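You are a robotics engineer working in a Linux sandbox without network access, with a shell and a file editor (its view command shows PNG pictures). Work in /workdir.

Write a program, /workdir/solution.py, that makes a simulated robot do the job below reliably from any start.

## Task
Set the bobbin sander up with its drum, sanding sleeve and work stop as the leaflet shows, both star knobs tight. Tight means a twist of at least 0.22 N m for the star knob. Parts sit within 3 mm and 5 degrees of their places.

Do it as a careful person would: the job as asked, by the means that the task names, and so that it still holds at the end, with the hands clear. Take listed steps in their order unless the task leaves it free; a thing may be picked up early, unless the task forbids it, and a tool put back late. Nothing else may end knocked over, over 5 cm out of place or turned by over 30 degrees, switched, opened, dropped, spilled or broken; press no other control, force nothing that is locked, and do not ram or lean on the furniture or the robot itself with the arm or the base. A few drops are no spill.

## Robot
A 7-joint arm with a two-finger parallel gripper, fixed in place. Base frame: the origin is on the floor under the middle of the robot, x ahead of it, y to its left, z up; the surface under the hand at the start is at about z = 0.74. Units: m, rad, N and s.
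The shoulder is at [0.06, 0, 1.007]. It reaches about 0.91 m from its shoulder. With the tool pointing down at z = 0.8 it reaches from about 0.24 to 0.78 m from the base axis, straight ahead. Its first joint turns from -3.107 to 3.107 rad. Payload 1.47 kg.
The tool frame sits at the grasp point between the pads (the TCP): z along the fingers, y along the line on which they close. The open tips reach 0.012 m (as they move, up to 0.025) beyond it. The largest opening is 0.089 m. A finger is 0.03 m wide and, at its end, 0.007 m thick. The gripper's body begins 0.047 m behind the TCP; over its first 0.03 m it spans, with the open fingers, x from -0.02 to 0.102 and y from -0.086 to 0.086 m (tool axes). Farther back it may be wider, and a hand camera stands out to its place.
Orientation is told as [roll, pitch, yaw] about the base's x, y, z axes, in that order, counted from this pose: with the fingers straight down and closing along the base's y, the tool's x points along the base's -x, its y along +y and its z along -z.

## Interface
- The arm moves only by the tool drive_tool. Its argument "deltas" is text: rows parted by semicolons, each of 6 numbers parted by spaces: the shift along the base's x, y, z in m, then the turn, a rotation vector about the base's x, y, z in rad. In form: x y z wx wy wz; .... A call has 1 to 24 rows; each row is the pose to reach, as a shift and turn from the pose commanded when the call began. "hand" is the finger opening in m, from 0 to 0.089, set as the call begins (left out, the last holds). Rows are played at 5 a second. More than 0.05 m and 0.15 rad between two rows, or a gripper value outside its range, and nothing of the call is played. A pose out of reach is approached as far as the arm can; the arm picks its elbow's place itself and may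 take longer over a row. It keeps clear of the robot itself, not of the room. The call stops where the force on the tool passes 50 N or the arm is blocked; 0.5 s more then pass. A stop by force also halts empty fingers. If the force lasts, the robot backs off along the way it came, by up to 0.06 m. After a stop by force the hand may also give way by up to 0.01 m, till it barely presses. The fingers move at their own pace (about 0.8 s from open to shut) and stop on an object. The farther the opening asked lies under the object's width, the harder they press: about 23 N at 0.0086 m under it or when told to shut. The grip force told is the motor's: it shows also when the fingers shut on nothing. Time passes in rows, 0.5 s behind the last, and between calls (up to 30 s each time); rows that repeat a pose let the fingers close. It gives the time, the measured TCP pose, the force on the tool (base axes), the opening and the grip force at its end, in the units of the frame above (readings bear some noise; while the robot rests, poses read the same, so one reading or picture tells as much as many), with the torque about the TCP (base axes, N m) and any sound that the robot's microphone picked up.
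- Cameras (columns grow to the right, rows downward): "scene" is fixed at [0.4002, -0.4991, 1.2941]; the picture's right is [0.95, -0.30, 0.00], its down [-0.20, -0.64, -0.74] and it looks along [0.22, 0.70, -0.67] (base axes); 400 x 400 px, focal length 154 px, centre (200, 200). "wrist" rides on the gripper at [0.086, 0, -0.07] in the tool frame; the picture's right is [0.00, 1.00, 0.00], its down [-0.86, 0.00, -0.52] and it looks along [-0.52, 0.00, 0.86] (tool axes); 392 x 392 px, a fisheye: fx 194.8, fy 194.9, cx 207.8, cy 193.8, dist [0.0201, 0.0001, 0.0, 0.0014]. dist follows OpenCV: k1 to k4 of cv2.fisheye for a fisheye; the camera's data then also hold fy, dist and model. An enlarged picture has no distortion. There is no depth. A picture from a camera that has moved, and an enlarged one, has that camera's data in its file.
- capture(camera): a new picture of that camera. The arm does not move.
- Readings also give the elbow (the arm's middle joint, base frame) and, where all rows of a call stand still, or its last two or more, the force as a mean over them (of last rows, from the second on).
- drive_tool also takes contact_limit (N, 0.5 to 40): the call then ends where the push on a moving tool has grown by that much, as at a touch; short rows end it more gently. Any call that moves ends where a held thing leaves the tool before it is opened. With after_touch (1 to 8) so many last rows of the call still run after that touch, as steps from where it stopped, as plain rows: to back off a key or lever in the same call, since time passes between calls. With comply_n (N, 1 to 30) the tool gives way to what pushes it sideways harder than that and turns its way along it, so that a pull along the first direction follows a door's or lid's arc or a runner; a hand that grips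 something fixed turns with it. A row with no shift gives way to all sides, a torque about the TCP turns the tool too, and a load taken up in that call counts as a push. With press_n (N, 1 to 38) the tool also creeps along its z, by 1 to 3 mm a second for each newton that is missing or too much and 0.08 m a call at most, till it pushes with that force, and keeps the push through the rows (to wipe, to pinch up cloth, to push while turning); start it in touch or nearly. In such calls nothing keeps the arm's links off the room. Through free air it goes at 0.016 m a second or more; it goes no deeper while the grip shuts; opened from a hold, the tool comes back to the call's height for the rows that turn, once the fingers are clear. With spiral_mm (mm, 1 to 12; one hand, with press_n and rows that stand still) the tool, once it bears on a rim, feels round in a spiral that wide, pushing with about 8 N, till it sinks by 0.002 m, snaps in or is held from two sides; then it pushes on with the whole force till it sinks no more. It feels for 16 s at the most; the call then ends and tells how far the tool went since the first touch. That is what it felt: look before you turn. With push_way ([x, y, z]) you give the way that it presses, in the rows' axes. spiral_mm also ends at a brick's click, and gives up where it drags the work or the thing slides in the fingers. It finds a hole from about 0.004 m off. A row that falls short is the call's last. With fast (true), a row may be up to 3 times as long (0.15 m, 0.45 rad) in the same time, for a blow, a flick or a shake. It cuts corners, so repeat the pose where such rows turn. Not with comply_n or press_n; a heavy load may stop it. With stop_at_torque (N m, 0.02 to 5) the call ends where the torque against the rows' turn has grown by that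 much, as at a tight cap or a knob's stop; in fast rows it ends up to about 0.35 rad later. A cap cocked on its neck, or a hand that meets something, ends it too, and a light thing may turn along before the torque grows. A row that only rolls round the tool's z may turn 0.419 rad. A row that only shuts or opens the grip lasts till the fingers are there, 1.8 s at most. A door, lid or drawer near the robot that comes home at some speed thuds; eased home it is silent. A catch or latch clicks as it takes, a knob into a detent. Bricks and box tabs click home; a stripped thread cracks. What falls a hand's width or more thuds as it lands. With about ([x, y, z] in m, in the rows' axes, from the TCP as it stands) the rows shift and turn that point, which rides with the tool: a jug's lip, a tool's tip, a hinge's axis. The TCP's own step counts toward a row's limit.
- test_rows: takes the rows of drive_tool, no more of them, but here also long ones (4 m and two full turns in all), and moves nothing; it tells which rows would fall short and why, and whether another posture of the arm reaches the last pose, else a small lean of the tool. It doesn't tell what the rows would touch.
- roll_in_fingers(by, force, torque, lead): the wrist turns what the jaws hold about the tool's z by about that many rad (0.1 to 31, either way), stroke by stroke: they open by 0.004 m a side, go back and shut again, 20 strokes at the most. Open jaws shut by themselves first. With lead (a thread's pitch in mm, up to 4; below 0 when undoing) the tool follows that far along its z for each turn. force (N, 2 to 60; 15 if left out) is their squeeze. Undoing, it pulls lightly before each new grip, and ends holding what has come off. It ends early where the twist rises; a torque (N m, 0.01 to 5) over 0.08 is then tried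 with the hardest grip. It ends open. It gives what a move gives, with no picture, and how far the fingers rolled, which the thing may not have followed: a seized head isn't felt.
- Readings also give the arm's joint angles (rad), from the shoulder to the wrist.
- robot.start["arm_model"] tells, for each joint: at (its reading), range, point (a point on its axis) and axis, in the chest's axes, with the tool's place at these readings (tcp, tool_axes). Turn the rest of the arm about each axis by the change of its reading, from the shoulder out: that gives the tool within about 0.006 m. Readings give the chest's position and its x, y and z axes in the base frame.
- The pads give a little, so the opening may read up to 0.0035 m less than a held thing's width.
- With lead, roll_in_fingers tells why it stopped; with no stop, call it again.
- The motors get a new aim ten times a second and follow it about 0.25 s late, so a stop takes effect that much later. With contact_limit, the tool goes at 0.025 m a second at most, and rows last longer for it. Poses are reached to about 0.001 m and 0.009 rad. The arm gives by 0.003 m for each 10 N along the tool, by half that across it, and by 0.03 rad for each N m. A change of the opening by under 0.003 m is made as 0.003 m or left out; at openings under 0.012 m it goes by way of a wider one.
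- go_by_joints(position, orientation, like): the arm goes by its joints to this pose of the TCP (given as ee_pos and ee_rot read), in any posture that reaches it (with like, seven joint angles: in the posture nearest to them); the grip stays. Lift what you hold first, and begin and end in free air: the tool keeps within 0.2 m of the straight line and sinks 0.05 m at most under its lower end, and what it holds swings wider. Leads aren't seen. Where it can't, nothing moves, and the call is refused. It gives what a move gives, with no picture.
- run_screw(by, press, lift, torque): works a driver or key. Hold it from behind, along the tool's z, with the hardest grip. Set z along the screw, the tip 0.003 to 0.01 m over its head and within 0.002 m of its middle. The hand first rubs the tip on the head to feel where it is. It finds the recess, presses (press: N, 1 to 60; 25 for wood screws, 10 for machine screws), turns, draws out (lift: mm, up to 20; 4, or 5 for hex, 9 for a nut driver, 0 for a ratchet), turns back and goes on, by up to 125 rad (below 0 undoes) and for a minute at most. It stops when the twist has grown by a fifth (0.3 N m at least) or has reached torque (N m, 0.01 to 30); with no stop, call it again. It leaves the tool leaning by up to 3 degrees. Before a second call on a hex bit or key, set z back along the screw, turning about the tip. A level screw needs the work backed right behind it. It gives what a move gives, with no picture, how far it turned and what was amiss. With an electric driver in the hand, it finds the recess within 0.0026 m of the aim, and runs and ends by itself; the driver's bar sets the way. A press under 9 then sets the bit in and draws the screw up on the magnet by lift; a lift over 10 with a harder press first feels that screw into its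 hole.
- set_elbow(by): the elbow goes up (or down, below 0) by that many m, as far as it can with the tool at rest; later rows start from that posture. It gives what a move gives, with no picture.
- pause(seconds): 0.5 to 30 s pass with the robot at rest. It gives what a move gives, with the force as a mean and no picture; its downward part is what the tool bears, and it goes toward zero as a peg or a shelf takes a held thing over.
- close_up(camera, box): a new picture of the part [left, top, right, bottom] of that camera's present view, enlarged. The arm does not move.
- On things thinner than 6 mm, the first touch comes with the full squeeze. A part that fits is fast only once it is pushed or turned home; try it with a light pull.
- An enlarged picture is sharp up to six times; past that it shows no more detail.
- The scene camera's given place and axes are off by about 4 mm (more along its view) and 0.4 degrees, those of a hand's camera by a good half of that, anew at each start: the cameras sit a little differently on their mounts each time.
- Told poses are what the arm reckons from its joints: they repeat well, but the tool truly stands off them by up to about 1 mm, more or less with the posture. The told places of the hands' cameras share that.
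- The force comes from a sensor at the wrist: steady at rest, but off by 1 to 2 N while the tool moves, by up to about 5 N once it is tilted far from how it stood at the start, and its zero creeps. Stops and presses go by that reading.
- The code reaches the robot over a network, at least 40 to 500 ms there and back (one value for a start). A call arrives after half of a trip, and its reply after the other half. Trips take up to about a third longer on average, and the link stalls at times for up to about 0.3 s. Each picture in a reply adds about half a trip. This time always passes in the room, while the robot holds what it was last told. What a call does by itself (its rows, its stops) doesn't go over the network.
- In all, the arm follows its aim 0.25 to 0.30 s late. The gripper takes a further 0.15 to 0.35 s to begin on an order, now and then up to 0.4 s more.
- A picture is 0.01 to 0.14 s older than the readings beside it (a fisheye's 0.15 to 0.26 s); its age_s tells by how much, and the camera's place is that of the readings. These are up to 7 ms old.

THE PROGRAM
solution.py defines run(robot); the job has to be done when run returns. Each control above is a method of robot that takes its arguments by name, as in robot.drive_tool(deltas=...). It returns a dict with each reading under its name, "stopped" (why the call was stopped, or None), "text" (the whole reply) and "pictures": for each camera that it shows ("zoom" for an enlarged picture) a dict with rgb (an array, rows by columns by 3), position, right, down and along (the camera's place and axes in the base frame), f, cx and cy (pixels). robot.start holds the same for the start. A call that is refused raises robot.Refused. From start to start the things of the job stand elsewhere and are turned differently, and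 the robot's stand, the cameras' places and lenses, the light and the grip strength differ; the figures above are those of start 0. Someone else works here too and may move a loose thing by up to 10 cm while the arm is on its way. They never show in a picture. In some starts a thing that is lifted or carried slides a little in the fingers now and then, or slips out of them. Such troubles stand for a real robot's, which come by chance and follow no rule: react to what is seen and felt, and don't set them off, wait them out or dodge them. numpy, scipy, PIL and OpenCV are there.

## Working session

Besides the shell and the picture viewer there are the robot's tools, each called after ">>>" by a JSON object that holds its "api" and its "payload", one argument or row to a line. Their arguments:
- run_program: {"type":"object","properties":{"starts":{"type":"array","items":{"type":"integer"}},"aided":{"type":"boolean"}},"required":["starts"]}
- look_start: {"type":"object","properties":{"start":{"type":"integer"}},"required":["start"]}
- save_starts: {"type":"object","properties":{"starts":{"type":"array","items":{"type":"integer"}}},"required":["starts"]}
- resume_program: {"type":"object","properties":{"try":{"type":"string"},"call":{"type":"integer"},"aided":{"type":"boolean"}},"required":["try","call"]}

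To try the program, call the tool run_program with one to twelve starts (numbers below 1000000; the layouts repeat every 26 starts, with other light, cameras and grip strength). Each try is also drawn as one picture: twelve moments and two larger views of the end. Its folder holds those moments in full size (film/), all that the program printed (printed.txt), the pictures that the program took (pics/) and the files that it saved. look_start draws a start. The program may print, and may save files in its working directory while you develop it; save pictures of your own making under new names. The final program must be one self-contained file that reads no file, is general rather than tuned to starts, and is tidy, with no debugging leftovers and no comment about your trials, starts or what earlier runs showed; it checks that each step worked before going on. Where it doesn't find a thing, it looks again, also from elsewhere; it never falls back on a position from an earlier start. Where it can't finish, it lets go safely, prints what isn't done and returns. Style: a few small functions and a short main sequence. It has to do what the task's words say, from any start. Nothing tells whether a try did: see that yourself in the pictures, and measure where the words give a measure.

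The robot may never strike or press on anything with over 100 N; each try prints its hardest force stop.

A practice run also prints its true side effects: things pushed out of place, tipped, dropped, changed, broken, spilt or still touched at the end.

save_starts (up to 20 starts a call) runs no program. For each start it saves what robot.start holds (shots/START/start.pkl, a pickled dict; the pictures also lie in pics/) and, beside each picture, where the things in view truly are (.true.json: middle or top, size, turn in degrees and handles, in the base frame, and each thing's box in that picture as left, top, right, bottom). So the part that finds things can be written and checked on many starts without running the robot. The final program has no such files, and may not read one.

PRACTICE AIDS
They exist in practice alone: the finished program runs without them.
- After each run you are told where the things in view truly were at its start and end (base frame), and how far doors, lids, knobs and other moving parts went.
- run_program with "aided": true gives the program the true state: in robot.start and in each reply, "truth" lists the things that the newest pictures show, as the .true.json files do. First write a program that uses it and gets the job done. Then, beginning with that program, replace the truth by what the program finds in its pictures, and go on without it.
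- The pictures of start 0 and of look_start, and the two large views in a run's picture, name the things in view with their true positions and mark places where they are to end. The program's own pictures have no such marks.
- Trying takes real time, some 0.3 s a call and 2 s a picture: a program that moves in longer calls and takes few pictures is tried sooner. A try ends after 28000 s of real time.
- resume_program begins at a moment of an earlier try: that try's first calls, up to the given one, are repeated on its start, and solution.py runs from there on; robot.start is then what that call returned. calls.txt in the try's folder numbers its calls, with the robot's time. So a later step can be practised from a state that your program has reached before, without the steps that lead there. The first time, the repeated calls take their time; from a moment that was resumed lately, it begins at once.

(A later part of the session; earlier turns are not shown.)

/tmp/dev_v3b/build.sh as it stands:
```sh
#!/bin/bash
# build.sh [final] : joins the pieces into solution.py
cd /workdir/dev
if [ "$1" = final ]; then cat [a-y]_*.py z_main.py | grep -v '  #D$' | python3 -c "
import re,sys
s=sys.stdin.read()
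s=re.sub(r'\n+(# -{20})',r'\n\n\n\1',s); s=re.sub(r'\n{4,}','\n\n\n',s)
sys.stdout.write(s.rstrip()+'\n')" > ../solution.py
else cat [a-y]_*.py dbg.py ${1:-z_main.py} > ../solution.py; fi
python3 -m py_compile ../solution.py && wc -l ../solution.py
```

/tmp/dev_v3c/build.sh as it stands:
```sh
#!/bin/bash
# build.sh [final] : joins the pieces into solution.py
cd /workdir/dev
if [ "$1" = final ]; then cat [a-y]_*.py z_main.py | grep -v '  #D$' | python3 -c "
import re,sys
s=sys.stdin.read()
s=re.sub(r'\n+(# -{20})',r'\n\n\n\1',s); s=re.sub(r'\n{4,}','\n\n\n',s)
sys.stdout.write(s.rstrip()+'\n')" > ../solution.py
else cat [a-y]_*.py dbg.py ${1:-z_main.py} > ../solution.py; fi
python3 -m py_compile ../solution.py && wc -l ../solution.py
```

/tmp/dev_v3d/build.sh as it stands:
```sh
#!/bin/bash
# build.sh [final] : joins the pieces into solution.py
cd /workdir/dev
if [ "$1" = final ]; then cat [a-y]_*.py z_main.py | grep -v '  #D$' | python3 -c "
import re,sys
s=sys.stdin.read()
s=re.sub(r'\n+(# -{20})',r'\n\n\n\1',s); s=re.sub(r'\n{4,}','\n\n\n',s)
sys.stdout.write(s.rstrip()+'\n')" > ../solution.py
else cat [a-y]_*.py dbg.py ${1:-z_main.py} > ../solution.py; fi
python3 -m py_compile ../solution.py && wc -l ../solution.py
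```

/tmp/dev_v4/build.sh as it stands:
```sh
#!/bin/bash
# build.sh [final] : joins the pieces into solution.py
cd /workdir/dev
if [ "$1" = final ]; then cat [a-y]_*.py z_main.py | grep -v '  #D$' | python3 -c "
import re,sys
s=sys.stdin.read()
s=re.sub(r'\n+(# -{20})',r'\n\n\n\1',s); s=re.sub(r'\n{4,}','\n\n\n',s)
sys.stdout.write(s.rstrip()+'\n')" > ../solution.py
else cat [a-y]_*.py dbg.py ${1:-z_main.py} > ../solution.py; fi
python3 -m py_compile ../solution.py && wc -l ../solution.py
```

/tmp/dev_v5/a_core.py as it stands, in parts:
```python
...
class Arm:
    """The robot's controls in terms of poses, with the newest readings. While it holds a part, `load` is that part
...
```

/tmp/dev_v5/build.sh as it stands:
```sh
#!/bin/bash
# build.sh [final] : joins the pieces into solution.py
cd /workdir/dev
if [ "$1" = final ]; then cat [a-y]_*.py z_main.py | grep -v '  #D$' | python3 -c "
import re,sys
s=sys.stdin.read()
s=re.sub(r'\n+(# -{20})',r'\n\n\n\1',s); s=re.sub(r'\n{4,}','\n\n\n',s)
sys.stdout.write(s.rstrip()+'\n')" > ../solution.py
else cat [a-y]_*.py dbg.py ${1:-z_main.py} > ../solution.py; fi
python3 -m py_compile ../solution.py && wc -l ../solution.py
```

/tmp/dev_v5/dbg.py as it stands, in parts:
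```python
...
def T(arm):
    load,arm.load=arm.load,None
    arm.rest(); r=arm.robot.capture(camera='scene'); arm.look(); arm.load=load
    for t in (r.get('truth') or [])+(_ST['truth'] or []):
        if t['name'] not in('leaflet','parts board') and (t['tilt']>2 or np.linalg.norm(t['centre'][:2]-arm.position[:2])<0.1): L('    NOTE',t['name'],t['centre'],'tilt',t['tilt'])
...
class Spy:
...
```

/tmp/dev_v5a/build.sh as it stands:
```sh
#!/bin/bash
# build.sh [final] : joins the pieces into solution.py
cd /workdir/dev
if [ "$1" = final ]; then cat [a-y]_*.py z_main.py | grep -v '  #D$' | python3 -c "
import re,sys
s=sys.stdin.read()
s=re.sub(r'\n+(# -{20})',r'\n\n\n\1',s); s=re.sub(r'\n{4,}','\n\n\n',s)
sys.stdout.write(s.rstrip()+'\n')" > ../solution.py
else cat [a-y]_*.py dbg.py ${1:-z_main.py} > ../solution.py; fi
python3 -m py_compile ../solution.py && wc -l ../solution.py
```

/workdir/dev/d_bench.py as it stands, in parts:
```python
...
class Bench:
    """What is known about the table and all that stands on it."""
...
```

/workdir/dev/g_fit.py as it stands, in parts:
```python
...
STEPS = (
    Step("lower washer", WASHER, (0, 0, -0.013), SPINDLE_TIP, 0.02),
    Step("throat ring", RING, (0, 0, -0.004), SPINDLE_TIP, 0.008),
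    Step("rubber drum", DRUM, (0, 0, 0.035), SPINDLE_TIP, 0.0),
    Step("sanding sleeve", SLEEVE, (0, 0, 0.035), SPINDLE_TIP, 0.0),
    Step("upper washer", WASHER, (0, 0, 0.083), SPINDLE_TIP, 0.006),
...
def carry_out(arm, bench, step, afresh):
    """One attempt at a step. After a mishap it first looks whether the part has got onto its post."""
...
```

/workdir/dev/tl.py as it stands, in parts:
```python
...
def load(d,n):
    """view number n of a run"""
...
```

```bash
cd /workdir; for s in 124 126 130 131 132 133; do echo "== $s"; grep -E "jam washer" runs/069_start$s/log.txt | cut -c1-170; done; echo; grep -v -E '^\s+#|spot' runs/069_start131/log.txt | tac | awk '/DROP/{print; exit} {print}' | tac | cut -c1-195 | head -20; grep -v -E '^\s+#' runs/069_start131/log.txt | tail -22 | cut -c1-150
```

```text
== 124
== 126
== 130
== 131
== 132
== 133

    DROP work stop at [0.4195 0.5102 0.8218]
TROUBLE the work stop was let go in practice
    check work stop @497 [0.4208 0.5066 0.7781] q=0.04 tilt=[ 0. -0.] off=[-0.3 -0.5  1. ] rot=[ 0.  -0.  -0.4] | true [0.337, 0.593, 0.763] tilt 0 yaw -37.0 err=[ 83.8 -86.4  15.1]
    colour 0.0
    check work stop @502 [0.4205 0.5071 0.7778] q=0.04 tilt=[-0. -0.] off=[-0.1 -0.3  0.5] rot=[ 0.  -0.  -0.3] | true [0.337, 0.593, 0.763] tilt 0 yaw -37.0 err=[ 83.5 -85.9  14.8]
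    colour 0.0
TROUBLE no work stop is seen
    check work stop @533 [0.4204 0.5069 0.7783] q=0.04 tilt=[-0. -0.] off=[-0.3 -0.3  0.8] rot=[ 0.  -0.  -0.5] | true [0.337, 0.593, 0.763] tilt 0 yaw -37.0 err=[ 83.4 -86.1  15.3]
    colour 0.0
    check work stop @537 [0.4205 0.5073 0.7768] q=0.04 tilt=[ 0. -0.] off=[ 0.3 -0.5 -0.3] rot=[ 0.  -0.  -0.9] | true [0.337, 0.593, 0.763] tilt 0 yaw -37.0 err=[ 83.5 -85.7  13.8]
    colour 0.0
TROUBLE no work stop is seen
    check work stop @569 [0.4203 0.507  0.778 ] q=0.04 tilt=[-0. -0.] off=[-0.3 -0.5  0.8] rot=[ 0.  -0.  -0.3] | true [0.337, 0.593, 0.763] tilt 0 yaw -37.0 err=[ 83.3 -86.   15. ]
    colour 0.0
    check work stop @573 [0.42   0.5078 0.7752] q=0.08 tilt=[-0.  0.] off=[ 0.3  0.3 -1.9] rot=[-0.   0.   1.1] | true [0.337, 0.593, 0.763] tilt 0 yaw -37.0 err=[ 83.  -85.2  12.2]
    colour 0.0
TROUBLE no work stop is seen
    check work stop @606 [0.4202 0.5067 0.7788] q=0.06 tilt=[-0. -0.] off=[-0.6 -0.1  1.5] rot=[-0.  -0.   0.7] | true [0.337, 0.593, 0.763] tilt 0 yaw -37.0 err=[ 83.2 -86.3  15.8]
    colour 0.0
    check work stop @610 [0.42   0.5068 0.7793] q=0.06 tilt=[ 0. -0.] off=[-0.5 -0.3  1.9] rot=[ 0.  -0.   0.9] | true [0.337, 0.593, 0.763] tilt 0 yaw -37.0 err=[ 83.  -86.2  16.3]
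    check work stop @1024 [0.4204 0.5073 0.7772] q=0.04 tilt=[ 0. -0.] off=[ 0.2 -0.4  0. ] rot=[ 0.  -0.  -0.8] | true [0.337, 0.593, 0.763] tilt 0 y
    colour 0.0
    spot star knob [0.6591 0.0977 0.7535] 1.0 0.88 1.0
    spot star knob [0.658  0.0987 0.7535] 1.0 0.93 0.95
    spot star knob [0.6596 0.0985 0.7535] 1.0 0.88 0.93
TROUBLE no work stop is seen
    check work stop @1054 [0.42   0.5068 0.7784] q=0.05 tilt=[-0. -0.] off=[-0.5 -0.1  1.4] rot=[ 0.  -0.   0.8] | true [0.337, 0.593, 0.763] tilt 0 y
    colour 0.0
    check work stop @1058 [0.4208 0.5075 0.7773] q=0.03 tilt=[ 0. -0.] off=[ 0.3 -0.4 -0.1] rot=[ 0.  -0.  -0.8] | true [0.337, 0.593, 0.763] tilt 0 y
    colour 0.0
    spot star knob [0.6593 0.0977 0.7535] 1.0 0.86 1.0
    spot star knob [0.6586 0.0991 0.7535] 1.0 0.95 1.0
    spot star knob [0.6592 0.0978 0.7535] 1.0 0.89 0.9
TROUBLE no work stop is seen
    check work stop @1087 [0.4202 0.5068 0.7786] q=0.05 tilt=[-0. -0.] off=[-0.5 -0.1  1.3] rot=[-0.  -0.   0.7] | true [0.337, 0.593, 0.763] tilt 0 y
    colour 0.0
    check work stop @1091 [0.4199 0.5072 0.7788] q=0.04 tilt=[ 0. -0.] off=[-0.2 -0.4  1.3] rot=[ 0.  -0.   0.4] | true [0.337, 0.593, 0.763] tilt 0 y
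    colour 0.0
    spot star knob [0.6587 0.0977 0.7535] 1.0 0.85 1.0
    spot star knob [0.6585 0.099  0.7535] 1.0 0.96 1.0
    spot star knob [0.6592 0.0976 0.7535] 1.0 0.88 0.93
TROUBLE no work stop is seen
```

```bash
cd /workdir; for s in 126 130; do echo "== $s"; grep -v -E '^\s+#|spot|check|colour|jam' runs/069_start$s/log.txt | awk '/STEP rubber/{p=1} /STEP sanding/{p=0} p' | uniq | cut -c1-175; done
```

```text
== 126
STEP rubber drum
    hold rubber drum 0.0 [ 0.6889 -0.6034  0.8239  0.0798  0.0001  0.    ] (0.07,) 0.033
    close rubber drum @165 [ 0.6275 -0.3911  0.785 ] q=0.95 tilt=[-0.1 -0.1] | true [0.628, -0.391, 0.785] tilt 0 yaw 171.0 err=[-0.5 -0.1  0. ]
    hold rubber drum 0.0 [ 0.6892 -0.6035  0.8239  0.0799  0.0003 -0.0018] (0.07,) 0.032
    between rubber drum @170 [ 0.6273 -0.3916  0.785 ] q=0.90 tilt=[-0.1 -0.1] | true [0.628, -0.391, 0.785] tilt 0 yaw 171.0 err=[-0.7 -0.6  0. ]
    DROP rubber drum at [ 0.6468 -0.4021  0.825 ]
TROUBLE the rubber drum was let go in practice
    NOTE rubber drum [0.612, -0.374, 0.763] tilt 90
    NOTE star knob [0.616, -0.301, 0.753] tilt 0
    NOTE rubber drum [0.612, -0.374, 0.763] tilt 90
    NOTE star knob [0.616, -0.301, 0.753] tilt 0
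    hold rubber drum 9.6 [ 0.6913 -0.5937  0.7738  0.0608  0.0292  0.    ] (0.07,) 0.041
    close rubber drum @199 [ 0.6112 -0.3751  0.764 ] q=0.89 tilt=[-49.5  28.9] | true [0.612, -0.374, 0.763] tilt 90 yaw -120.0 err=[-0.8 -1.1  1. ]
    hold rubber drum 9.6 [ 0.6923 -0.5949  0.7738  0.067   0.0289  0.    ] (0.07,) 0.039
    between rubber drum @204 [ 0.6116 -0.3757  0.764 ] q=0.94 tilt=[ 49.5 -28.9] | true [0.612, -0.374, 0.763] tilt 90 yaw -120.0 err=[-0.4 -1.7  1. ]
TROUBLE the rubber drum needs another hold
    NOTE rubber drum [0.612, -0.374, 0.777] tilt 90
    NOTE star knob [0.616, -0.301, 0.753] tilt 0
    NOTE rubber drum [0.612, -0.374, 0.777] tilt 90
    NOTE star knob [0.616, -0.301, 0.753] tilt 0
    hold rubber drum 2.1 [ 0.5431 -0.5972  0.7685  0.0736 -0.6708  0.    ] (0.07,) 0.012
    setdown [ 0.526  -0.5996  0.7738  0.076   0.0292  0.    ] 2.220446049250313e-16 [ 0.472 -0.284  0.764]
    NOTE rubber drum [0.472, -0.283, 0.78] tilt 90
    NOTE rubber drum [0.472, -0.283, 0.763] tilt 90
    hold rubber drum 2.1 [ 0.5431 -0.5972  0.7685  0.0736 -0.6708  0.    ] (0.07,) 0.012
    close rubber drum @243 [ 0.4706 -0.2837  0.765 ] q=0.98 tilt=[-49.7  28.5] | true [0.472, -0.283, 0.763] tilt 90 yaw -120.0 err=[-1.4 -0.7  2. ]
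    hold rubber drum 2.1 [ 0.5418 -0.598   0.7685  0.077  -0.6938  0.    ] (0.07,) 0.008
    between rubber drum @250 [ 0.4709 -0.2844  0.765 ] q=0.82 tilt=[ 50.  -27.9] | true [0.472, -0.283, 0.763] tilt 90 yaw -120.0 err=[-1.1 -1.4  2. ]
    held rubber drum @259 [0.5547 0.0593 0.9379] q=0.49 tilt=[1.2 0.5] off=[-0.6 -0.4  6.2] rot=[-0.4  0.9  0. ] | true [0.567, 0.061, 0.928] tilt 156 yaw -16.0 err=[-12.3  -1
TROUBLE the rubber drum is not seen in the fingers
    NOTE throat ring [0.555, 0.06, 0.762] tilt 0
    NOTE rubber drum [0.567, 0.061, 0.928] tilt 156
    NOTE drum washer [0.555, 0.06, 0.753] tilt 0
    NOTE throat ring [0.555, 0.06, 0.762] tilt 0
    NOTE rubber drum [0.567, 0.061, 0.928] tilt 156
    NOTE drum washer [0.555, 0.06, 0.753] tilt 0
    setdown [ 0.4963 -0.5461  0.8278  0.0225  0.9    -0.    ] 1.0 [ 0.488 -0.26   0.785]
    NOTE rubber drum [0.498, -0.265, 0.797] tilt 156
    NOTE rubber drum [0.498, -0.265, 0.79] tilt 157
    NOTE rubber drum [0.515, -0.275, 0.785] tilt 180
    hold rubber drum 0.0 [ 0.5008 -0.5459  0.8239  0.0223  0.      0.    ] (0.07,) 0.219
    close rubber drum @298 [ 0.5145 -0.2757  0.785 ] q=0.83 tilt=[-0.1 -0.1] | true [0.515, -0.275, 0.785] tilt 180 yaw -45.0 err=[-0.5 -0.7  0. ]
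    hold rubber drum 0.0 [ 0.5316 -0.5454  0.824   0.0218 -0.     -0.0022] (0.07,) 0.189
    between rubber drum @305 [ 0.5142 -0.2758  0.785 ] q=0.91 tilt=[-0.  -0.1] | true [0.515, -0.275, 0.785] tilt 180 yaw -45.0 err=[-0.8 -0.8  0. ]
    held rubber drum @313 [0.557  0.0594 0.9319] q=0.68 tilt=[ 0.  -0.1] off=[ 1.3 -0.2 -0.1] rot=[ 0.1 -0.   0. ] | true [0.556, 0.06, 0.931] tilt 180 yaw 5.0 err=[ 1.  -0.6 
    line_up 1.76 0.002 [ 0.2838 -0.6196 -0.2152]
    held rubber drum @317 [0.5546 0.0602 0.9196] q=0.75 tilt=[ 0.1 -0.1] off=[-0.1  0.2 -0. ] rot=[ 0.   0.1 -0. ] | true [0.554, 0.061, 0.919] tilt 180 yaw 5.0 err=[ 0.6 -0.8
    line_up 0.66 0.002 [ 0.0035 -0.1396  0.077 ]
    left 23.4 try 0 [0.6, 0.1, -1.8]
    left 10.5 try 0 [0.4, 0.0, -1.7]
    left 1.9 try 0 [1.4, -0.4, 0.3]
    lowered rubber drum @322 [0.5553 0.06   0.802 ] q=0.00 tilt=[ 0.1 -0.2] | true [0.554, 0.06, 0.801] tilt 180 yaw 5.0 err=[1.3 0.  1. ]
S [0.5549 0.0597 0.766 ] -0.038198379321582224 errors [-0.  -0.3 -1.3 -0.2 -1.8  1.6  0.2 -0.3  0.8  1.8 -3.  -0.9  2.8] board [0.4674 0.3021]
== 130
STEP rubber drum
    hold rubber drum 0.0 [ 0.6906 -0.2625  0.8239 -0.0866  0.0001 -0.0001] (0.07,) 0.031
    close rubber drum @140 [ 0.7271 -0.1787  0.785 ] q=0.94 tilt=[ 0.  -0.1] | true [0.727, -0.179, 0.785] tilt 0 yaw 9.0 err=[0.1 0.3 0. ]
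    hold rubber drum 0.0 [ 0.6906 -0.2618  0.824  -0.0872 -0.001  -0.0022] (0.07,) 0.031
    between rubber drum @146 [ 0.7274 -0.1788  0.7851] q=0.92 tilt=[-0.  -0.1] | true [0.727, -0.179, 0.785] tilt 0 yaw 9.0 err=[0.4 0.2 0.1]
    DROP rubber drum at [ 0.7484 -0.1861  0.8262]
TROUBLE the rubber drum was let go in practice
    NOTE rubber drum [0.799, -0.255, 0.764] tilt 90
    hold rubber drum NONE
    close rubber drum @177 [ 0.7988 -0.2546  0.764 ] q=0.94 tilt=[-0.9 57.3] | true [0.799, -0.255, 0.764] tilt 90 yaw 1.0 err=[-0.2  0.4  0. ]
    hold rubber drum NONE
    drag [ 0.768  -0.2942  0.8169  0.0324  0.7     0.    ] [-0.029   0.0078  0.    ]
TROUBLE the rubber drum had to be drawn clear
    NOTE rubber drum [0.788, -0.255, 0.764] tilt 90
    hold rubber drum NONE
    close rubber drum @202 [ 0.7886 -0.2547  0.764 ] q=0.97 tilt=[-0.9 57.3] | true [0.788, -0.255, 0.764] tilt 90 yaw 1.0 err=[0.6 0.3 0. ]
    hold rubber drum NONE
    drag [ 0.7583 -0.2983  0.8169  0.0365  0.7     0.    ] [-0.029  -0.0078  0.    ]
TROUBLE the rubber drum had to be drawn clear
    NOTE rubber drum [0.779, -0.256, 0.763] tilt 90
    hold rubber drum NONE
    close rubber drum @228 [ 0.7794 -0.2555  0.764 ] q=0.95 tilt=[-1.  57.3] | true [0.779, -0.256, 0.763] tilt 90 yaw 1.0 err=[0.4 0.5 1. ]
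    hold rubber drum NONE
    drag [ 0.7497 -0.3029  0.8169  0.0411  0.7     0.    ] [-0.029   0.0078  0.    ]
TROUBLE the rubber drum had to be drawn clear
    NOTE rubber drum [0.766, -0.256, 0.763] tilt 90
    hold rubber drum NONE
    close rubber drum @255 [ 0.7665 -0.2553  0.764 ] q=0.95 tilt=[ 0.1 57.3] | true [0.766, -0.256, 0.763] tilt 90 yaw 0.0 err=[0.5 0.7 1. ]
    hold rubber drum NONE
    drag [ 0.7379 -0.3076  0.8169  0.0458  0.7     0.    ] [-0.03  0.    0.  ]
TROUBLE the rubber drum had to be drawn clear
    NOTE rubber drum [0.758, -0.256, 0.764] tilt 90
    hold rubber drum NONE
    close rubber drum @281 [ 0.7579 -0.2552  0.764 ] q=0.95 tilt=[ 0.1 57.3] | true [0.758, -0.256, 0.764] tilt 90 yaw 0.0 err=[-0.1  0.8  0. ]
    hold rubber drum NONE
    drag [ 0.7297 -0.3111  0.8169  0.0493  0.7     0.    ] [-0.026  0.015  0.   ]
TROUBLE the rubber drum had to be drawn clear
    NOTE rubber drum [0.739, -0.254, 0.763] tilt 90
    hold rubber drum NONE
    close rubber drum @307 [ 0.7395 -0.2538  0.764 ] q=0.96 tilt=[ 4.1 57.1] | true [0.739, -0.254, 0.763] tilt 90 yaw -4.0 err=[0.5 0.2 1. ]
    hold rubber drum 9.6 [ 0.7185 -0.3231  0.7739  1.8215  0.029   0.    ] (0.07,) 0.004
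    between rubber drum @314 [ 0.7389 -0.2526  0.764 ] q=0.98 tilt=[ 4.2 57.1] | true [0.739, -0.254, 0.763] tilt 90 yaw -4.0 err=[-0.1  1.4  1. ]
TROUBLE the rubber drum needs another hold
    NOTE rubber drum [0.739, -0.254, 0.776] tilt 90
    hold rubber drum 8.7 [ 0.5137 -0.3195  0.774  -0.0296  0.8708  0.    ] (0.07,) 0.343
    setdown [ 0.5823 -0.323   0.7738 -0.0261  0.0292  0.    ] 2.220446049250313e-16 [ 0.588 -0.176  0.764]
    NOTE rubber drum [0.585, -0.175, 0.779] tilt 90
    NOTE rubber drum [0.586, -0.175, 0.764] tilt 90
    NOTE rubber drum [0.586, -0.175, 0.763] tilt 90
    hold rubber drum 8.7 [ 0.5137 -0.3195  0.774  -0.0296  0.8708  0.    ] (0.07,) 0.343
    close rubber drum @354 [ 0.5871 -0.1752  0.7649] q=1.00 tilt=[-53.7  19.8] | true [0.586, -0.175, 0.763] tilt 90 yaw -110.0 err=[ 1.1 -0.2  1.9]
    hold rubber drum 8.7 [ 0.5124 -0.3182  0.774  -0.0348  0.8926 -0.    ] (0.07,) 0.344
    between rubber drum @359 [ 0.5864 -0.1749  0.7648] q=0.92 tilt=[-53.7  19.9] | true [0.586, -0.175, 0.763] tilt 90 yaw -110.0 err=[0.4 0.1 1.8]
TROUBLE the rubber drum needs another hold
    NOTE rubber drum [0.587, -0.176, 0.776] tilt 90
    setdown [ 0.5505 -0.3266  0.8279  0.6756 -0.7     0.    ] 0.9999999999999999 [ 0.572 -0.18   0.785]
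    NOTE rubber drum [0.571, -0.182, 0.8] tilt 1
    NOTE rubber drum [0.571, -0.181, 0.785] tilt 1
    NOTE rubber drum [0.57, -0.181, 0.785] tilt 0
    hold rubber drum 0.0 [ 0.5427 -0.3381  0.8239 -0.011   0.      0.    ] (0.07,) 0.178
    close rubber drum @399 [ 0.5696 -0.1812  0.785 ] q=0.90 tilt=[-0.  -0.1] | true [0.57, -0.181, 0.785] tilt 0 yaw 5.0 err=[-0.4 -0.2  0. ]
    hold rubber drum 0.0 [ 0.5409 -0.3418  0.8239 -0.0072 -0.0003 -0.0016] (0.07,) 0.179
    between rubber drum @405 [ 0.5698 -0.181   0.785 ] q=0.92 tilt=[-0.  -0.1] | true [0.57, -0.181, 0.785] tilt 0 yaw 5.0 err=[-0.2 -0.   0. ]
    held rubber drum @414 [0.5549 0.1098 0.9307] q=0.78 tilt=[-0.   0.2] off=[-1.  -0.3 -1. ] rot=[0.  0.1 0. ] | true [0.555, 0.11, 0.931] tilt 0 yaw 46.0 err=[-0.1 -0.2 -0.3
    line_up 0.67 0.005 [ 0.2684 -0.3823 -0.0421]
    left 0.1 try 0 [-0.4, 0.2, -0.2]
    lowered rubber drum @417 [0.5547 0.1096 0.8   ] q=0.00 tilt=[-0.  -0.2] | true [0.555, 0.11, 0.801] tilt 0 yaw 45.0 err=[-0.3 -0.4 -1. ]
S [0.5551 0.1106 0.766 ] 0.0033460315548833725 errors [ 0.   1.8  1.1 -1.2  0.8  1.8 -0.2  1.3 -3.3  0.   2.1  2.3 -2.1] board [0.5365 0.3733]
```

```bash
cd /workdir; sed -n 50,66p runs/068_start121/calls.txt | cut -c1-140; grep -l "data.pkl" dev/ex*.py; cat dev/ex16.py | head -40
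```

```text
50 82.5 s capture
51 82.6 s close_up
52 83.5 s drive_tool
53 86.0 s drive_tool
54 87.2 s drive_tool
55 102.8 s drive_tool
56 106.1 s drive_tool
57 107.2 s drive_tool
58 109.4 s drive_tool
59 110.5 s pause
60 110.6 s capture
61 111.7 s pause
62 111.7 s capture
63 112.6 s drive_tool
64 115.8 s drive_tool
65 116.9 s pause
66 118.0 s pause
dev/ex11.py
dev/ex12.py
dev/ex16.py
dev/ex3.py
dev/ex4.py
dev/ex6.py
dev/ex7.py
dev/ex8.py
dev/ex9.py
# practice only: goes on with the inspection of the ring from a moment of an earlier try
def run(robot):
    data=_pickle.load(open('/workdir/runs/062_start1/data.pkl','rb')); B=Bench.__new__(Bench)
    B.table,B.sander,B.top,B.leaflet,B.loose=data['table'],data['S'],data['top'].astype(np.float32),data['leaflet'],[]
    B.board,B.failed_grips=data.get('board'),[]; B.fitted=[Thing(WASHER,B.sander@STEPS[0].seat)]
    robot.start.setdefault('arm_model',data['model'])
    robot = Spy(robot); arm=Arm(robot); arm.errors=data['errors']
    print(inspect(arm,B,STEPS[1]))
```

```bash
cd /workdir; cat > dev/ex19.py <<'E'
# practice only: goes on with the lower washer from a moment of an earlier try
def run(robot):
    data=_pickle.load(open('/workdir/runs/068_start121/data.pkl','rb')); B=Bench.__new__(Bench)
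    B.table,B.sander,B.top,B.leaflet,B.loose=data['table'],data['S'],data['top'].astype(np.float32),data['leaflet'],[]
    B.board,B.failed_grips,B.drag_goals=data.get('board'),[],[]; B.fitted=[]
    robot.start.setdefault('arm_model',data['model'])
    robot = Spy(robot); arm=Arm(robot); arm.errors=data['errors']
    T(arm)
    for attempt in range(3):
        try:
            carry_out(arm,B,STEPS[0],False); print('done'); break
        except Trouble as t:
            print(t); T(arm)
    T(arm)
E
dev/build.sh ex19.py
```

```text
1734 ../solution.py
```

>>> {"api": "resume_program", "payload": {
  "try": "068_start121",
  "call": 59,
  "aided": true
}}

```text
start 121: the program ran to its end; ended at 141 s after 23 calls; force stops 0; side effects: none; picture: runs/070_start121/film.png
truly, at the start (base frame, m): drum washer middle [0.138, 0.524, 0.765], turned -38.0 degrees; throat ring middle [0.232, 0.574, 0.766], turned -38.0 degrees; rubber drum middle [0.353, 0.276, 0.785], turned -24.0 degrees; sanding sleeve middle [0.721, 0.181, 0.785], turned 134.0 degrees; drum washer middle [0.207, 0.47, 0.765], turned -38.0 degrees; work stop middle [0.531, 0.097, 0.751], turned 64.0 degrees; star knob middle [0.62, 0.313, 0.753], turned 165.0 degrees; star knob middle [0.43, 0.161, 0.753], turned -48.0 degrees; parts board middle [0.206, 0.54, 0.753], turned -38.0 degrees
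truly, at the end (base frame, m): drum washer middle [0.138, 0.524, 0.765], turned -38.0 degrees; throat ring middle [0.232, 0.574, 0.766], turned -38.0 degrees; rubber drum middle [0.353, 0.276, 0.785], turned -24.0 degrees; sanding sleeve middle [0.721, 0.181, 0.785], turned 134.0 degrees; drum washer middle [0.456, 0.47, 0.753], turned -56.0 degrees; work stop middle [0.531, 0.097, 0.751], turned 64.0 degrees; star knob middle [0.62, 0.313, 0.753], turned 165.0 degrees; star knob middle [0.43, 0.161, 0.753], turned -48.0 degrees; leaflet middle [0.605, 0.725, 0.873], turned -46.0 degrees; parts board middle [0.206, 0.54, 0.753], turned -38.0 degrees
done
```

```bash
cd /workdir; cut -c1-230 runs/070_start121/log.txt
```

```text
  #1 pause {'seconds': 0.5} t=111.5 p=[0.4535, 0.4706, 0.8969] r=[0.002, 0.698, -2.356] F=[0.1, -0.8, 0.4] T=[0.06, 0.03, 0.07] w=0.0592 g=0.0 J=[1.5, 0.4, -0.5, 2.1, 1.0, 0.0, -0.7] mean force: [0.16, -0.66, 0.57]
  #2 capture
  #3 pause {'seconds': 0.5} t=112.7 p=[0.4535, 0.4706, 0.8969] r=[0.002, 0.698, -2.356] F=[0.2, -0.7, 0.7] T=[0.04, 0.06, 0.07] w=0.0592 g=0.0 J=[1.5, 0.4, -0.5, 2.1, 1.0, 0.0, -0.7] mean force: [0.17, -0.63, 0.59]
  #4 capture
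    NOTE drum washer [0.456, 0.471, 0.848] tilt 23
    NOTE drum washer [0.456, 0.471, 0.848] tilt 23
  #5 drive {'n': 1} t=113.7 p=[0.4535, 0.4706, 0.8969] r=[0.002, 0.698, -2.356] F=[0.2, -0.5, 0.5] T=[0.03, 0.06, 0.06] w=0.0592 g=0.2 J=[1.5, 0.4, -0.5, 2.1, 1.0, 0.0, -0.7] mean force: [0.15, -0.68, 0.58]
  #6 drive {'hand': 0.089, 'n': 10} t=117.0 p=[0.4557, 0.4708, 0.932] r=[0.002, 0.007, -2.266] F=[0.0, 0.1, 0.3] T=[-0.02, -0.02, 0.01] w=0.0889 g=0.1 J=[1.5, 0.7, -0.8, 1.4, 0.5, 1.3, -0.3] 
  #7 pause {'seconds': 0.5} t=118.0 p=[0.4556, 0.4708, 0.932] r=[0.002, 0.007, -2.266] F=[-0.2, -0.1, 0.1] T=[0.0, -0.04, 0.01] w=0.0889 g=0.1 J=[1.5, 0.7, -0.8, 1.4, 0.5, 1.3, -0.3] mean force: [0.0, 0.0, 0.1]
  #8 capture
  #9 close_up
    check washer @9 [0.4566 0.4713 0.7516] q=0.13 tilt=[-0.  0.] off=[ 0.8 -1.1 -1. ] rot=[-0. -0.  0.] | true [0.456, 0.471, 0.848] tilt 23 yaw -64.0 err=[  0.6   0.3 -96.4]
    colour 0.34
  #10 close_up
    jam washer @10 [0.4549 0.472  0.8466] q=0.84 tilt=[-5.1 21.9] | true [0.456, 0.471, 0.848] tilt 23 yaw -64.0 err=[-1.1  1.  -1.4]
  #11 drive {'hand': 0.089, 'n': 13} t=122.5 p=[0.4576, 0.4391, 1.0109] r=[-0.003, 0.799, -2.922] F=[-0.1, -0.3, 0.6] T=[0.03, 0.06, 0.05] w=0.0889 g=0.1 J=[1.6, 0.1, -0.6, 2.1, -0.9, 0.6, 1.4] 
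  #12 drive {'hand': 0, 'n': 6} t=125.4 p=[0.4576, 0.4393, 1.0111] r=[-0.003, 0.799, -2.922] F=[0.1, -0.7, 0.5] T=[0.07, 0.05, 0.1] w=0.0 g=22.4 J=[1.6, 0.1, -0.6, 2.1, -0.9, 0.6, 1.4] mean force: [0.03, -0.61, 0.42]
  #13 drive {'contact_limit': 8, 'n': 15} t=131.4 p=[0.4582, 0.4397, 0.8744] r=[0.007, 0.799, -2.914] F=[0.6, -6.3, 1.1] T=[-0.07, 0.01, 0.06] w=0.0 g=22.5 J=[1.6, 0.4, -0.7, 2.1, -1.2, 0.3, 1.9] 
  #14 drive {'n': 4} t=132.9 p=[0.4542, 0.4448, 0.9816] r=[-0.005, 0.799, -2.912] F=[-0.3, -0.6, 0.7] T=[0.04, 0.04, 0.07] w=0.0 g=22.6 J=[1.6, 0.1, -0.6, 2.1, -1.0, 0.5, 1.5] heard: thud
  #15 drive {'n': 1} t=133.7 p=[0.4547, 0.4447, 0.9815] r=[-0.004, 0.801, -2.911] F=[0.2, -0.7, 0.7] T=[0.06, 0.09, 0.09] w=0.0 g=22.1 J=[1.6, 0.1, -0.6, 2.1, -1.0, 0.5, 1.5] mean force: [0.0, -0.82, 0.42]
  #16 drive {'hand': 0.089, 'n': 13} t=136.9 p=[0.4567, 0.4709, 0.9318] r=[0.003, 0.002, -2.269] F=[-0.3, -0.1, 0.0] T=[0.02, -0.04, 0.02] w=0.0889 g=0.1 J=[1.1, 0.5, -0.2, 1.4, 0.1, 1.2, -0.1] 
  #17 pause {'seconds': 0.5} t=138.0 p=[0.4566, 0.4708, 0.9319] r=[0.002, 0.002, -2.27] F=[0.0, -0.2, 0.0] T=[0.03, 0.0, 0.01] w=0.0889 g=0.0 J=[1.1, 0.5, -0.2, 1.4, 0.1, 1.2, -0.1] mean force: [-0.08, -0.17, 0.09]
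  #18 capture
  #19 close_up
    check washer @19 [0.4542 0.47   0.7495] q=0.69 tilt=[-0. -0.] off=[-1.9 -0.6 -3.2] rot=[ 0.  -0.1 -0. ] | true [0.456, 0.47, 0.753] tilt 0 yaw -56.0 err=[-1.8 -0.  -3.5]
    colour 1.0
  #20 pause {'seconds': 0.5} t=139.3 p=[0.4566, 0.4708, 0.9319] r=[0.002, 0.002, -2.27] F=[0.1, -0.2, 0.1] T=[0.03, 0.02, 0.01] w=0.0889 g=0.2 J=[1.1, 0.5, -0.2, 1.4, 0.1, 1.2, -0.1] mean force: [-0.07, -0.17, 0.09]
  #21 capture
  #22 pause {'seconds': 0.5} t=140.5 p=[0.4566, 0.4708, 0.9319] r=[0.002, 0.002, -2.27] F=[0.2, -0.1, 0.0] T=[0.01, 0.02, 0.02] w=0.0889 g=0.0 J=[1.1, 0.5, -0.2, 1.4, 0.1, 1.2, -0.1] mean force: [-0.08, -0.15, 0.09]
  #23 capture
    NOTE drum washer [0.456, 0.47, 0.753] tilt 0
    NOTE drum washer [0.456, 0.47, 0.753] tilt 0
```

```bash
cd /workdir; dev/build.sh final; python3 dev/lint.py; awk 'length>120' solution.py | wc -l; grep -n -E '#D|\bL\(|\bD\(|\bT\(|open\(|pickle|truth|ERR' solution.py; python3 -m pyflakes solution.py 2>&1 | head; cp solution.py /tmp/final_v6.py; rm -rf /tmp/dev_v6; cp -r dev /tmp/dev_v6
```

```text
1665 ../solution.py
unused globals set()
unused attrs set() {'__init__'}
long choose_hold 27
0
python3.13: No module named pyflakes
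```

>>> {"api": "run_program", "payload": {
  "starts": [68,69,70,71,72,73,74,75,76,77,78,79]
}}

```text
start 68: the program ran to its end; ended at 1233 s after 471 calls; force stops 0; side effects: none; picture: runs/071_start68/film.png
truly, at the start (base frame, m): drum washer middle [0.651, 0.387, 0.765], turned -93.0 degrees; throat ring middle [0.746, 0.338, 0.766], turned -93.0 degrees; rubber drum middle [0.463, -0.247, 0.785], turned -95.0 degrees; sanding sleeve middle [0.728, -0.167, 0.785], turned -169.0 degrees; drum washer middle [0.646, 0.3, 0.765], turned -93.0 degrees; work stop middle [0.454, -0.092, 0.751], turned 37.0 degrees; star knob middle [0.658, -0.059, 0.753], turned -59.0 degrees; star knob middle [0.639, -0.201, 0.753], turned 12.0 degrees
truly, at the end (base frame, m): drum washer middle [0.605, 0.11, 0.849], turned -49.0 degrees; throat ring middle [0.605, 0.11, 0.762], turned -130.0 degrees; sanding sleeve middle [0.606, 0.11, 0.801], turned -143.0 degrees; work stop middle [0.605, 0.211, 0.777], turned 90.0 degrees; star knob middle [0.605, 0.11, 0.865], turned -5.0 degrees; star knob middle [0.567, 0.21, 0.801], turned 73.0 degrees; parts board middle [0.703, 0.34, 0.753], turned -93.0 degrees; leaflet middle [0.906, 0.01, 0.873], turned -87.0 degrees
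Trying again, as the washer slipped out of the fingers.
Trying again, as the star knob had to be drawn clear.
The sander is set up.

start 69: the program ran to its end; ended at 1186 s after 420 calls; force stops 0; side effects: none; picture: runs/071_start69/film.png
truly, at the start (base frame, m): drum washer middle [0.138, 0.524, 0.765], turned -38.0 degrees; throat ring middle [0.232, 0.574, 0.766], turned -38.0 degrees; rubber drum middle [0.353, 0.276, 0.785], turned -24.0 degrees; sanding sleeve middle [0.721, 0.181, 0.785], turned 134.0 degrees; drum washer middle [0.207, 0.47, 0.765], turned -38.0 degrees; work stop middle [0.531, 0.097, 0.751], turned 64.0 degrees; star knob middle [0.62, 0.313, 0.753], turned 165.0 degrees; star knob middle [0.43, 0.161, 0.753], turned -48.0 degrees; parts board middle [0.206, 0.54, 0.753], turned -38.0 degrees
truly, at the end (base frame, m): drum washer middle [0.456, 0.47, 0.849], turned -44.0 degrees; throat ring middle [0.456, 0.47, 0.762], turned -114.0 degrees; sanding sleeve middle [0.456, 0.471, 0.801], turned 160.0 degrees; work stop middle [0.385, 0.541, 0.777], turned 135.0 degrees; star knob middle [0.456, 0.47, 0.865], turned 137.0 degrees; star knob middle [0.359, 0.514, 0.801], turned 1.0 degrees; parts board middle [0.206, 0.54, 0.753], turned -38.0 degrees; leaflet middle [0.605, 0.725, 0.873], turned -46.0 degrees
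The sander is set up.

start 70: the program ran to its end; ended at 1045 s after 399 calls; force stops 0; side effects: none; picture: runs/071_start70/film.png
truly, at the start (base frame, m): drum washer middle [0.539, 0.366, 0.765], turned -75.0 degrees; throat ring middle [0.644, 0.348, 0.766], turned -75.0 degrees; rubber drum middle [0.46, -0.069, 0.785], turned 154.0 degrees; sanding sleeve middle [0.58, -0.348, 0.785], turned 8.0 degrees; drum washer middle [0.561, 0.28, 0.765], turned -75.0 degrees; work stop middle [0.687, -0.275, 0.751], turned -91.0 degrees; star knob middle [0.542, -0.161, 0.753], turned 17.0 degrees; star knob middle [0.614, -0.184, 0.753], turned -30.0 degrees
truly, at the end (base frame, m): throat ring middle [0.605, 0.06, 0.762], turned -83.0 degrees; sanding sleeve middle [0.606, 0.06, 0.801], turned 38.0 degrees; drum washer middle [0.605, 0.06, 0.849], turned -85.0 degrees; work stop middle [0.605, 0.161, 0.777], turned -90.0 degrees; star knob middle [0.605, 0.06, 0.865], turned 26.0 degrees; star knob middle [0.567, 0.16, 0.801], turned 14.0 degrees; parts board middle [0.603, 0.337, 0.753], turned -75.0 degrees; leaflet middle [0.85, 0.099, 0.873], turned -99.0 degrees
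The sander is set up.

start 71: the program ran to its end; ended at 1128 s after 418 calls; force stops 0; side effects: none; picture: runs/071_start71/film.png
truly, at the start (base frame, m): drum washer middle [0.139, 0.61, 0.765], turned -22.0 degrees; throat ring middle [0.216, 0.683, 0.766], turned -22.0 degrees; rubber drum middle [0.539, 0.153, 0.785], turned 9.0 degrees; sanding sleeve middle [0.598, 0.359, 0.785], turned -133.0 degrees; drum washer middle [0.221, 0.577, 0.765], turned -22.0 degrees; work stop middle [0.637, 0.08, 0.751], turned -67.0 degrees; star knob middle [0.38, 0.312, 0.753], turned -84.0 degrees; star knob middle [0.791, 0.323, 0.753], turned -145.0 degrees
truly, at the end (base frame, m): throat ring middle [0.456, 0.47, 0.762], turned -17.0 degrees; sanding sleeve middle [0.456, 0.471, 0.801], turned -119.0 degrees; drum washer middle [0.456, 0.47, 0.849], turned -47.0 degrees; work stop middle [0.385, 0.541, 0.777], turned -45.0 degrees; star knob middle [0.456, 0.47, 0.865], turned -107.0 degrees; star knob middle [0.359, 0.514, 0.801], turned -121.0 degrees; parts board middle [0.2, 0.644, 0.753], turned -22.0 degrees; leaflet middle [0.657, 0.636, 0.873], turned -37.0 degrees
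Trying again, as the spindle's star knob needs another hold.
The sander is set up.

start 72: the program ran to its end; ended at 1368 s after 458 calls; force stops 0; side effects: none; picture: runs/071_start72/film.png
truly, at the start (base frame, m): drum washer middle [0.494, 0.622, 0.765], turned -126.0 degrees; throat ring middle [0.546, 0.529, 0.766], turned -126.0 degrees; rubber drum middle [0.431, 0.088, 0.785], turned -143.0 degrees; sanding sleeve middle [0.573, -0.07, 0.785], turned 66.0 degrees; drum washer middle [0.442, 0.551, 0.765], turned -126.0 degrees; work stop middle [0.458, -0.048, 0.751], turned 11.0 degrees; star knob middle [0.768, -0.074, 0.753], turned 24.0 degrees; star knob middle [0.528, -0.22, 0.753], turned 72.0 degrees
truly, at the end (base frame, m): drum washer middle [0.605, 0.26, 0.849], turned -168.0 degrees; throat ring middle [0.605, 0.26, 0.762], turned -166.0 degrees; sanding sleeve middle [0.605, 0.26, 0.801], turned 99.0 degrees; work stop middle [0.605, 0.361, 0.777], turned 90.0 degrees; star knob middle [0.605, 0.26, 0.865], turned -12.0 degrees; star knob middle [0.567, 0.36, 0.801], turned 140.0 degrees; parts board middle [0.512, 0.554, 0.753], turned -126.0 degrees; leaflet middle [0.892, 0.304, 0.873], turned -80.0 degrees
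Trying again, as the star knob is not seen between the fingers.
The sander is set up.

start 73: the program ran to its end; ended at 1053 s after 410 calls; force stops 0; side effects: none; picture: runs/071_start73/film.png
truly, at the start (base frame, m): drum washer middle [0.575, 0.429, 0.765], turned -88.0 degrees; throat ring middle [0.674, 0.388, 0.766], turned -88.0 degrees; rubber drum middle [0.55, -0.135, 0.785], turned 52.0 degrees; sanding sleeve middle [0.55, -0.315, 0.785], turned -155.0 degrees; drum washer middle [0.579, 0.341, 0.765], turned -88.0 degrees; work stop middle [0.452, -0.117, 0.751], turned 10.0 degrees; star knob middle [0.676, -0.283, 0.753], turned -140.0 degrees; star knob middle [0.471, -0.315, 0.753], turned -179.0 degrees; parts board middle [0.631, 0.387, 0.753], turned -88.0 degrees
truly, at the end (base frame, m): drum washer middle [0.555, 0.11, 0.849], turned -130.0 degrees; throat ring middle [0.555, 0.111, 0.762], turned -119.0 degrees; sanding sleeve middle [0.555, 0.11, 0.801], turned -105.0 degrees; work stop middle [0.554, 0.21, 0.777], turned 91.0 degrees; star knob middle [0.555, 0.11, 0.865], turned -128.0 degrees; star knob middle [0.517, 0.21, 0.801], turned -105.0 degrees; parts board middle [0.631, 0.387, 0.753], turned -88.0 degrees; leaflet middle [0.844, 0.087, 0.873], turned -88.0 degrees
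The sander is set up.

start 74: the program ran to its end; ended at 1073 s after 412 calls; force stops 0; side effects: none; picture: runs/071_start74/film.png
truly, at the start (base frame, m): drum washer middle [0.422, 0.356, 0.765], turned -101.0 degrees; throat ring middle [0.509, 0.295, 0.766], turned -101.0 degrees; rubber drum middle [0.628, -0.391, 0.785], turned 171.0 degrees; sanding sleeve middle [0.375, -0.071, 0.785], turned -162.0 degrees; drum washer middle [0.406, 0.269, 0.765], turned -101.0 degrees; work stop middle [0.64, -0.16, 0.751], turned 95.0 degrees; star knob middle [0.616, -0.301, 0.753], turned 85.0 degrees; star knob middle [0.307, -0.201, 0.753], turned -178.0 degrees
truly, at the end (base frame, m): drum washer middle [0.555, 0.06, 0.849], turned -119.0 degrees; throat ring middle [0.555, 0.06, 0.762], turned -82.0 degrees; sanding sleeve middle [0.556, 0.061, 0.801], turned -148.0 degrees; work stop middle [0.555, 0.161, 0.777], turned 90.0 degrees; star knob middle [0.517, 0.16, 0.801], turned 134.0 degrees; star knob middle [0.555, 0.06, 0.865], turned -152.0 degrees; parts board middle [0.467, 0.303, 0.753], turned -101.0 degrees; leaflet middle [0.841, 0.154, 0.873], turned -90.0 degrees
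The sander is set up.

start 75: the program ran to its end; ended at 1069 s after 427 calls; force stops 0; side effects: none; picture: runs/071_start75/film.png
truly, at the start (base frame, m): drum washer middle [0.437, 0.356, 0.765], turned -93.0 degrees; throat ring middle [0.532, 0.307, 0.766], turned -93.0 degrees; rubber drum middle [0.424, -0.128, 0.785], turned -177.0 degrees; sanding sleeve middle [0.769, -0.312, 0.785], turned -119.0 degrees; drum washer middle [0.433, 0.268, 0.765], turned -93.0 degrees; work stop middle [0.722, -0.229, 0.751], turned 93.0 degrees; star knob middle [0.542, -0.281, 0.753], turned 15.0 degrees; star knob middle [0.592, -0.118, 0.753], turned 160.0 degrees
truly, at the end (base frame, m): drum washer middle [0.605, 0.06, 0.849], turned -114.0 degrees; throat ring middle [0.605, 0.06, 0.762], turned -141.0 degrees; sanding sleeve middle [0.605, 0.06, 0.801], turned -101.0 degrees; work stop middle [0.605, 0.161, 0.777], turned 90.0 degrees; star knob middle [0.567, 0.16, 0.801], turned 73.0 degrees; star knob middle [0.605, 0.06, 0.865], turned -155.0 degrees; parts board middle [0.489, 0.309, 0.753], turned -93.0 degrees; leaflet middle [0.828, 0.113, 0.873], turned -94.0 degrees
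The sander is set up.

start 76: the program ran to its end; ended at 1167 s after 408 calls; force stops 0; side effects: none; picture: runs/071_start76/film.png
truly, at the start (base frame, m): drum washer middle [0.503, 0.572, 0.765], turned -117.0 degrees; throat ring middle [0.57, 0.49, 0.766], turned -117.0 degrees; rubber drum middle [0.723, -0.108, 0.785], turned 111.0 degrees; sanding sleeve middle [0.473, -0.001, 0.785], turned 54.0 degrees; drum washer middle [0.463, 0.494, 0.765], turned -117.0 degrees; work stop middle [0.363, 0.179, 0.751], turned 15.0 degrees; star knob middle [0.602, -0.121, 0.753], turned 152.0 degrees; star knob middle [0.354, -0.011, 0.753], turned 40.0 degrees
truly, at the end (base frame, m): drum washer middle [0.555, 0.21, 0.849], turned -125.0 degrees; throat ring middle [0.555, 0.21, 0.762], turned -114.0 degrees; sanding sleeve middle [0.555, 0.211, 0.801], turned 73.0 degrees; work stop middle [0.555, 0.31, 0.777], turned -90.0 degrees; star knob middle [0.517, 0.31, 0.801], turned -144.0 degrees; star knob middle [0.555, 0.21, 0.865], turned 54.0 degrees; parts board middle [0.532, 0.509, 0.753], turned -117.0 degrees; leaflet middle [0.803, 0.198, 0.873], turned -80.0 degrees
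The sander is set up.

start 77: the program ran to its end; ended at 1312 s after 441 calls; force stops 0; side effects: none; picture: runs/071_start77/film.png
truly, at the start (base frame, m): drum washer middle [0.507, 0.294, 0.765], turned -112.0 degrees; throat ring middle [0.58, 0.217, 0.766], turned -112.0 degrees; rubber drum middle [0.715, -0.315, 0.785], turned 29.0 degrees; sanding sleeve middle [0.428, -0.193, 0.785], turned -113.0 degrees; drum washer middle [0.474, 0.212, 0.765], turned -112.0 degrees; work stop middle [0.512, -0.359, 0.751], turned -102.0 degrees; star knob middle [0.352, -0.408, 0.753], turned 15.0 degrees; star knob middle [0.74, -0.432, 0.753], turned 49.0 degrees
truly, at the end (base frame, m): drum washer middle [0.605, -0.04, 0.849], turned -161.0 degrees; throat ring middle [0.605, -0.04, 0.762], turned -149.0 degrees; sanding sleeve middle [0.605, -0.04, 0.801], turned -80.0 degrees; work stop middle [0.605, 0.061, 0.777], turned -90.0 degrees; star knob middle [0.605, -0.04, 0.865], turned 31.0 degrees; star knob middle [0.567, 0.06, 0.801], turned 44.0 degrees; parts board middle [0.541, 0.233, 0.753], turned -112.0 degrees; leaflet middle [0.859, 0.013, 0.873], turned -99.0 degrees
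Trying again, as the spindle's star knob needs another hold.
The sander is set up.

start 78: the program ran to its end; ended at 1354 s after 519 calls; force stops 0; side effects: none; picture: runs/071_start78/film.png
truly, at the start (base frame, m): drum washer middle [0.473, 0.403, 0.765], turned -76.0 degrees; throat ring middle [0.578, 0.384, 0.766], turned -76.0 degrees; rubber drum middle [0.727, -0.179, 0.785], turned 9.0 degrees; sanding sleeve middle [0.584, -0.315, 0.785], turned -165.0 degrees; drum washer middle [0.495, 0.317, 0.765], turned -76.0 degrees; work stop middle [0.4, -0.166, 0.751], turned -55.0 degrees; star knob middle [0.384, -0.321, 0.753], turned -101.0 degrees; star knob middle [0.514, -0.067, 0.753], turned 74.0 degrees; leaflet middle [0.781, 0.144, 0.873], turned -94.0 degrees
truly, at the end (base frame, m): throat ring middle [0.555, 0.11, 0.762], turned -118.0 degrees; sanding sleeve middle [0.555, 0.11, 0.801], turned -108.0 degrees; drum washer middle [0.555, 0.11, 0.849], turned -62.0 degrees; work stop middle [0.555, 0.21, 0.777], turned -90.0 degrees; star knob middle [0.517, 0.21, 0.801], turned -48.0 degrees; star knob middle [0.555, 0.11, 0.865], turned -8.0 degrees; parts board middle [0.537, 0.373, 0.753], turned -76.0 degrees; leaflet middle [0.781, 0.144, 0.873], turned -94.0 degrees
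Trying again, as the washer slipped out of the fingers.
Trying again, as the washer is not seen between the fingers.
The sander is set up.

start 79: the program ran to its end; ended at 1168 s after 464 calls; force stops 0; side effects: none; picture: runs/071_start79/film.png
truly, at the start (base frame, m): drum washer middle [0.192, 0.592, 0.765], turned -35.0 degrees; throat ring middle [0.284, 0.647, 0.766], turned -35.0 degrees; rubber drum middle [0.709, 0.283, 0.785], turned -36.0 degrees; sanding sleeve middle [0.769, 0.203, 0.785], turned 159.0 degrees; drum washer middle [0.265, 0.542, 0.765], turned -35.0 degrees; work stop middle [0.766, 0.398, 0.751], turned -126.0 degrees; star knob middle [0.659, 0.096, 0.753], turned 6.0 degrees; star knob middle [0.634, 0.173, 0.753], turned 115.0 degrees
truly, at the end (base frame, m): drum washer middle [0.492, 0.435, 0.849], turned -69.0 degrees; throat ring middle [0.492, 0.435, 0.762], turned -20.0 degrees; sanding sleeve middle [0.491, 0.435, 0.801], turned -175.0 degrees; work stop middle [0.421, 0.506, 0.777], turned -45.0 degrees; star knob middle [0.491, 0.435, 0.865], turned 24.0 degrees; star knob middle [0.394, 0.479, 0.801], turned 179.0 degrees; parts board middle [0.26, 0.612, 0.753], turned -35.0 degrees; leaflet middle [0.647, 0.719, 0.873], turned -47.0 degrees
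Trying again, as the star knob is not seen between the fingers.
Trying again, as the work stop needs another hold.
The sander is set up.
```

```bash
cd /workdir; cat dev/ends.py | head -30; python3 dev/ends.py '071_*'; ls runs/071_start68; grep -c roll_in runs/071_start*/calls.txt
```

```text
import sys,glob
from PIL import Image, ImageDraw
ds=sorted(sum([glob.glob('/workdir/runs/'+g) for g in sys.argv[1:]],[])); n=len(ds); cols=3 if n<=6 else 4
M=Image.new('RGB',(cols*420,(n+cols-1)//cols*420))
for i,d in enumerate(ds):
    f=sorted(glob.glob(d+'/pics/*_wrist.png'),key=lambda f:int(f.split('/')[-1].split('_')[0]))[-1]
    im=Image.open(f).convert('RGB').resize((420,420),Image.LANCZOS); ImageDraw.Draw(im).text((2,2),d.split('/')[-1],fill=(255,255,0)); M.paste(im,(i%cols*420,i//cols*420))
M.save('/tmp/a.png')
calls.txt
film
film.png
pics
printed.txt
solution.py
runs/071_start68/calls.txt:28
runs/071_start69/calls.txt:28
runs/071_start70/calls.txt:28
runs/071_start71/calls.txt:28
runs/071_start72/calls.txt:28
runs/071_start73/calls.txt:28
runs/071_start74/calls.txt:28
runs/071_start75/calls.txt:28
runs/071_start76/calls.txt:27
runs/071_start77/calls.txt:27
runs/071_start78/calls.txt:28
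runs/071_start79/calls.txt:28
```

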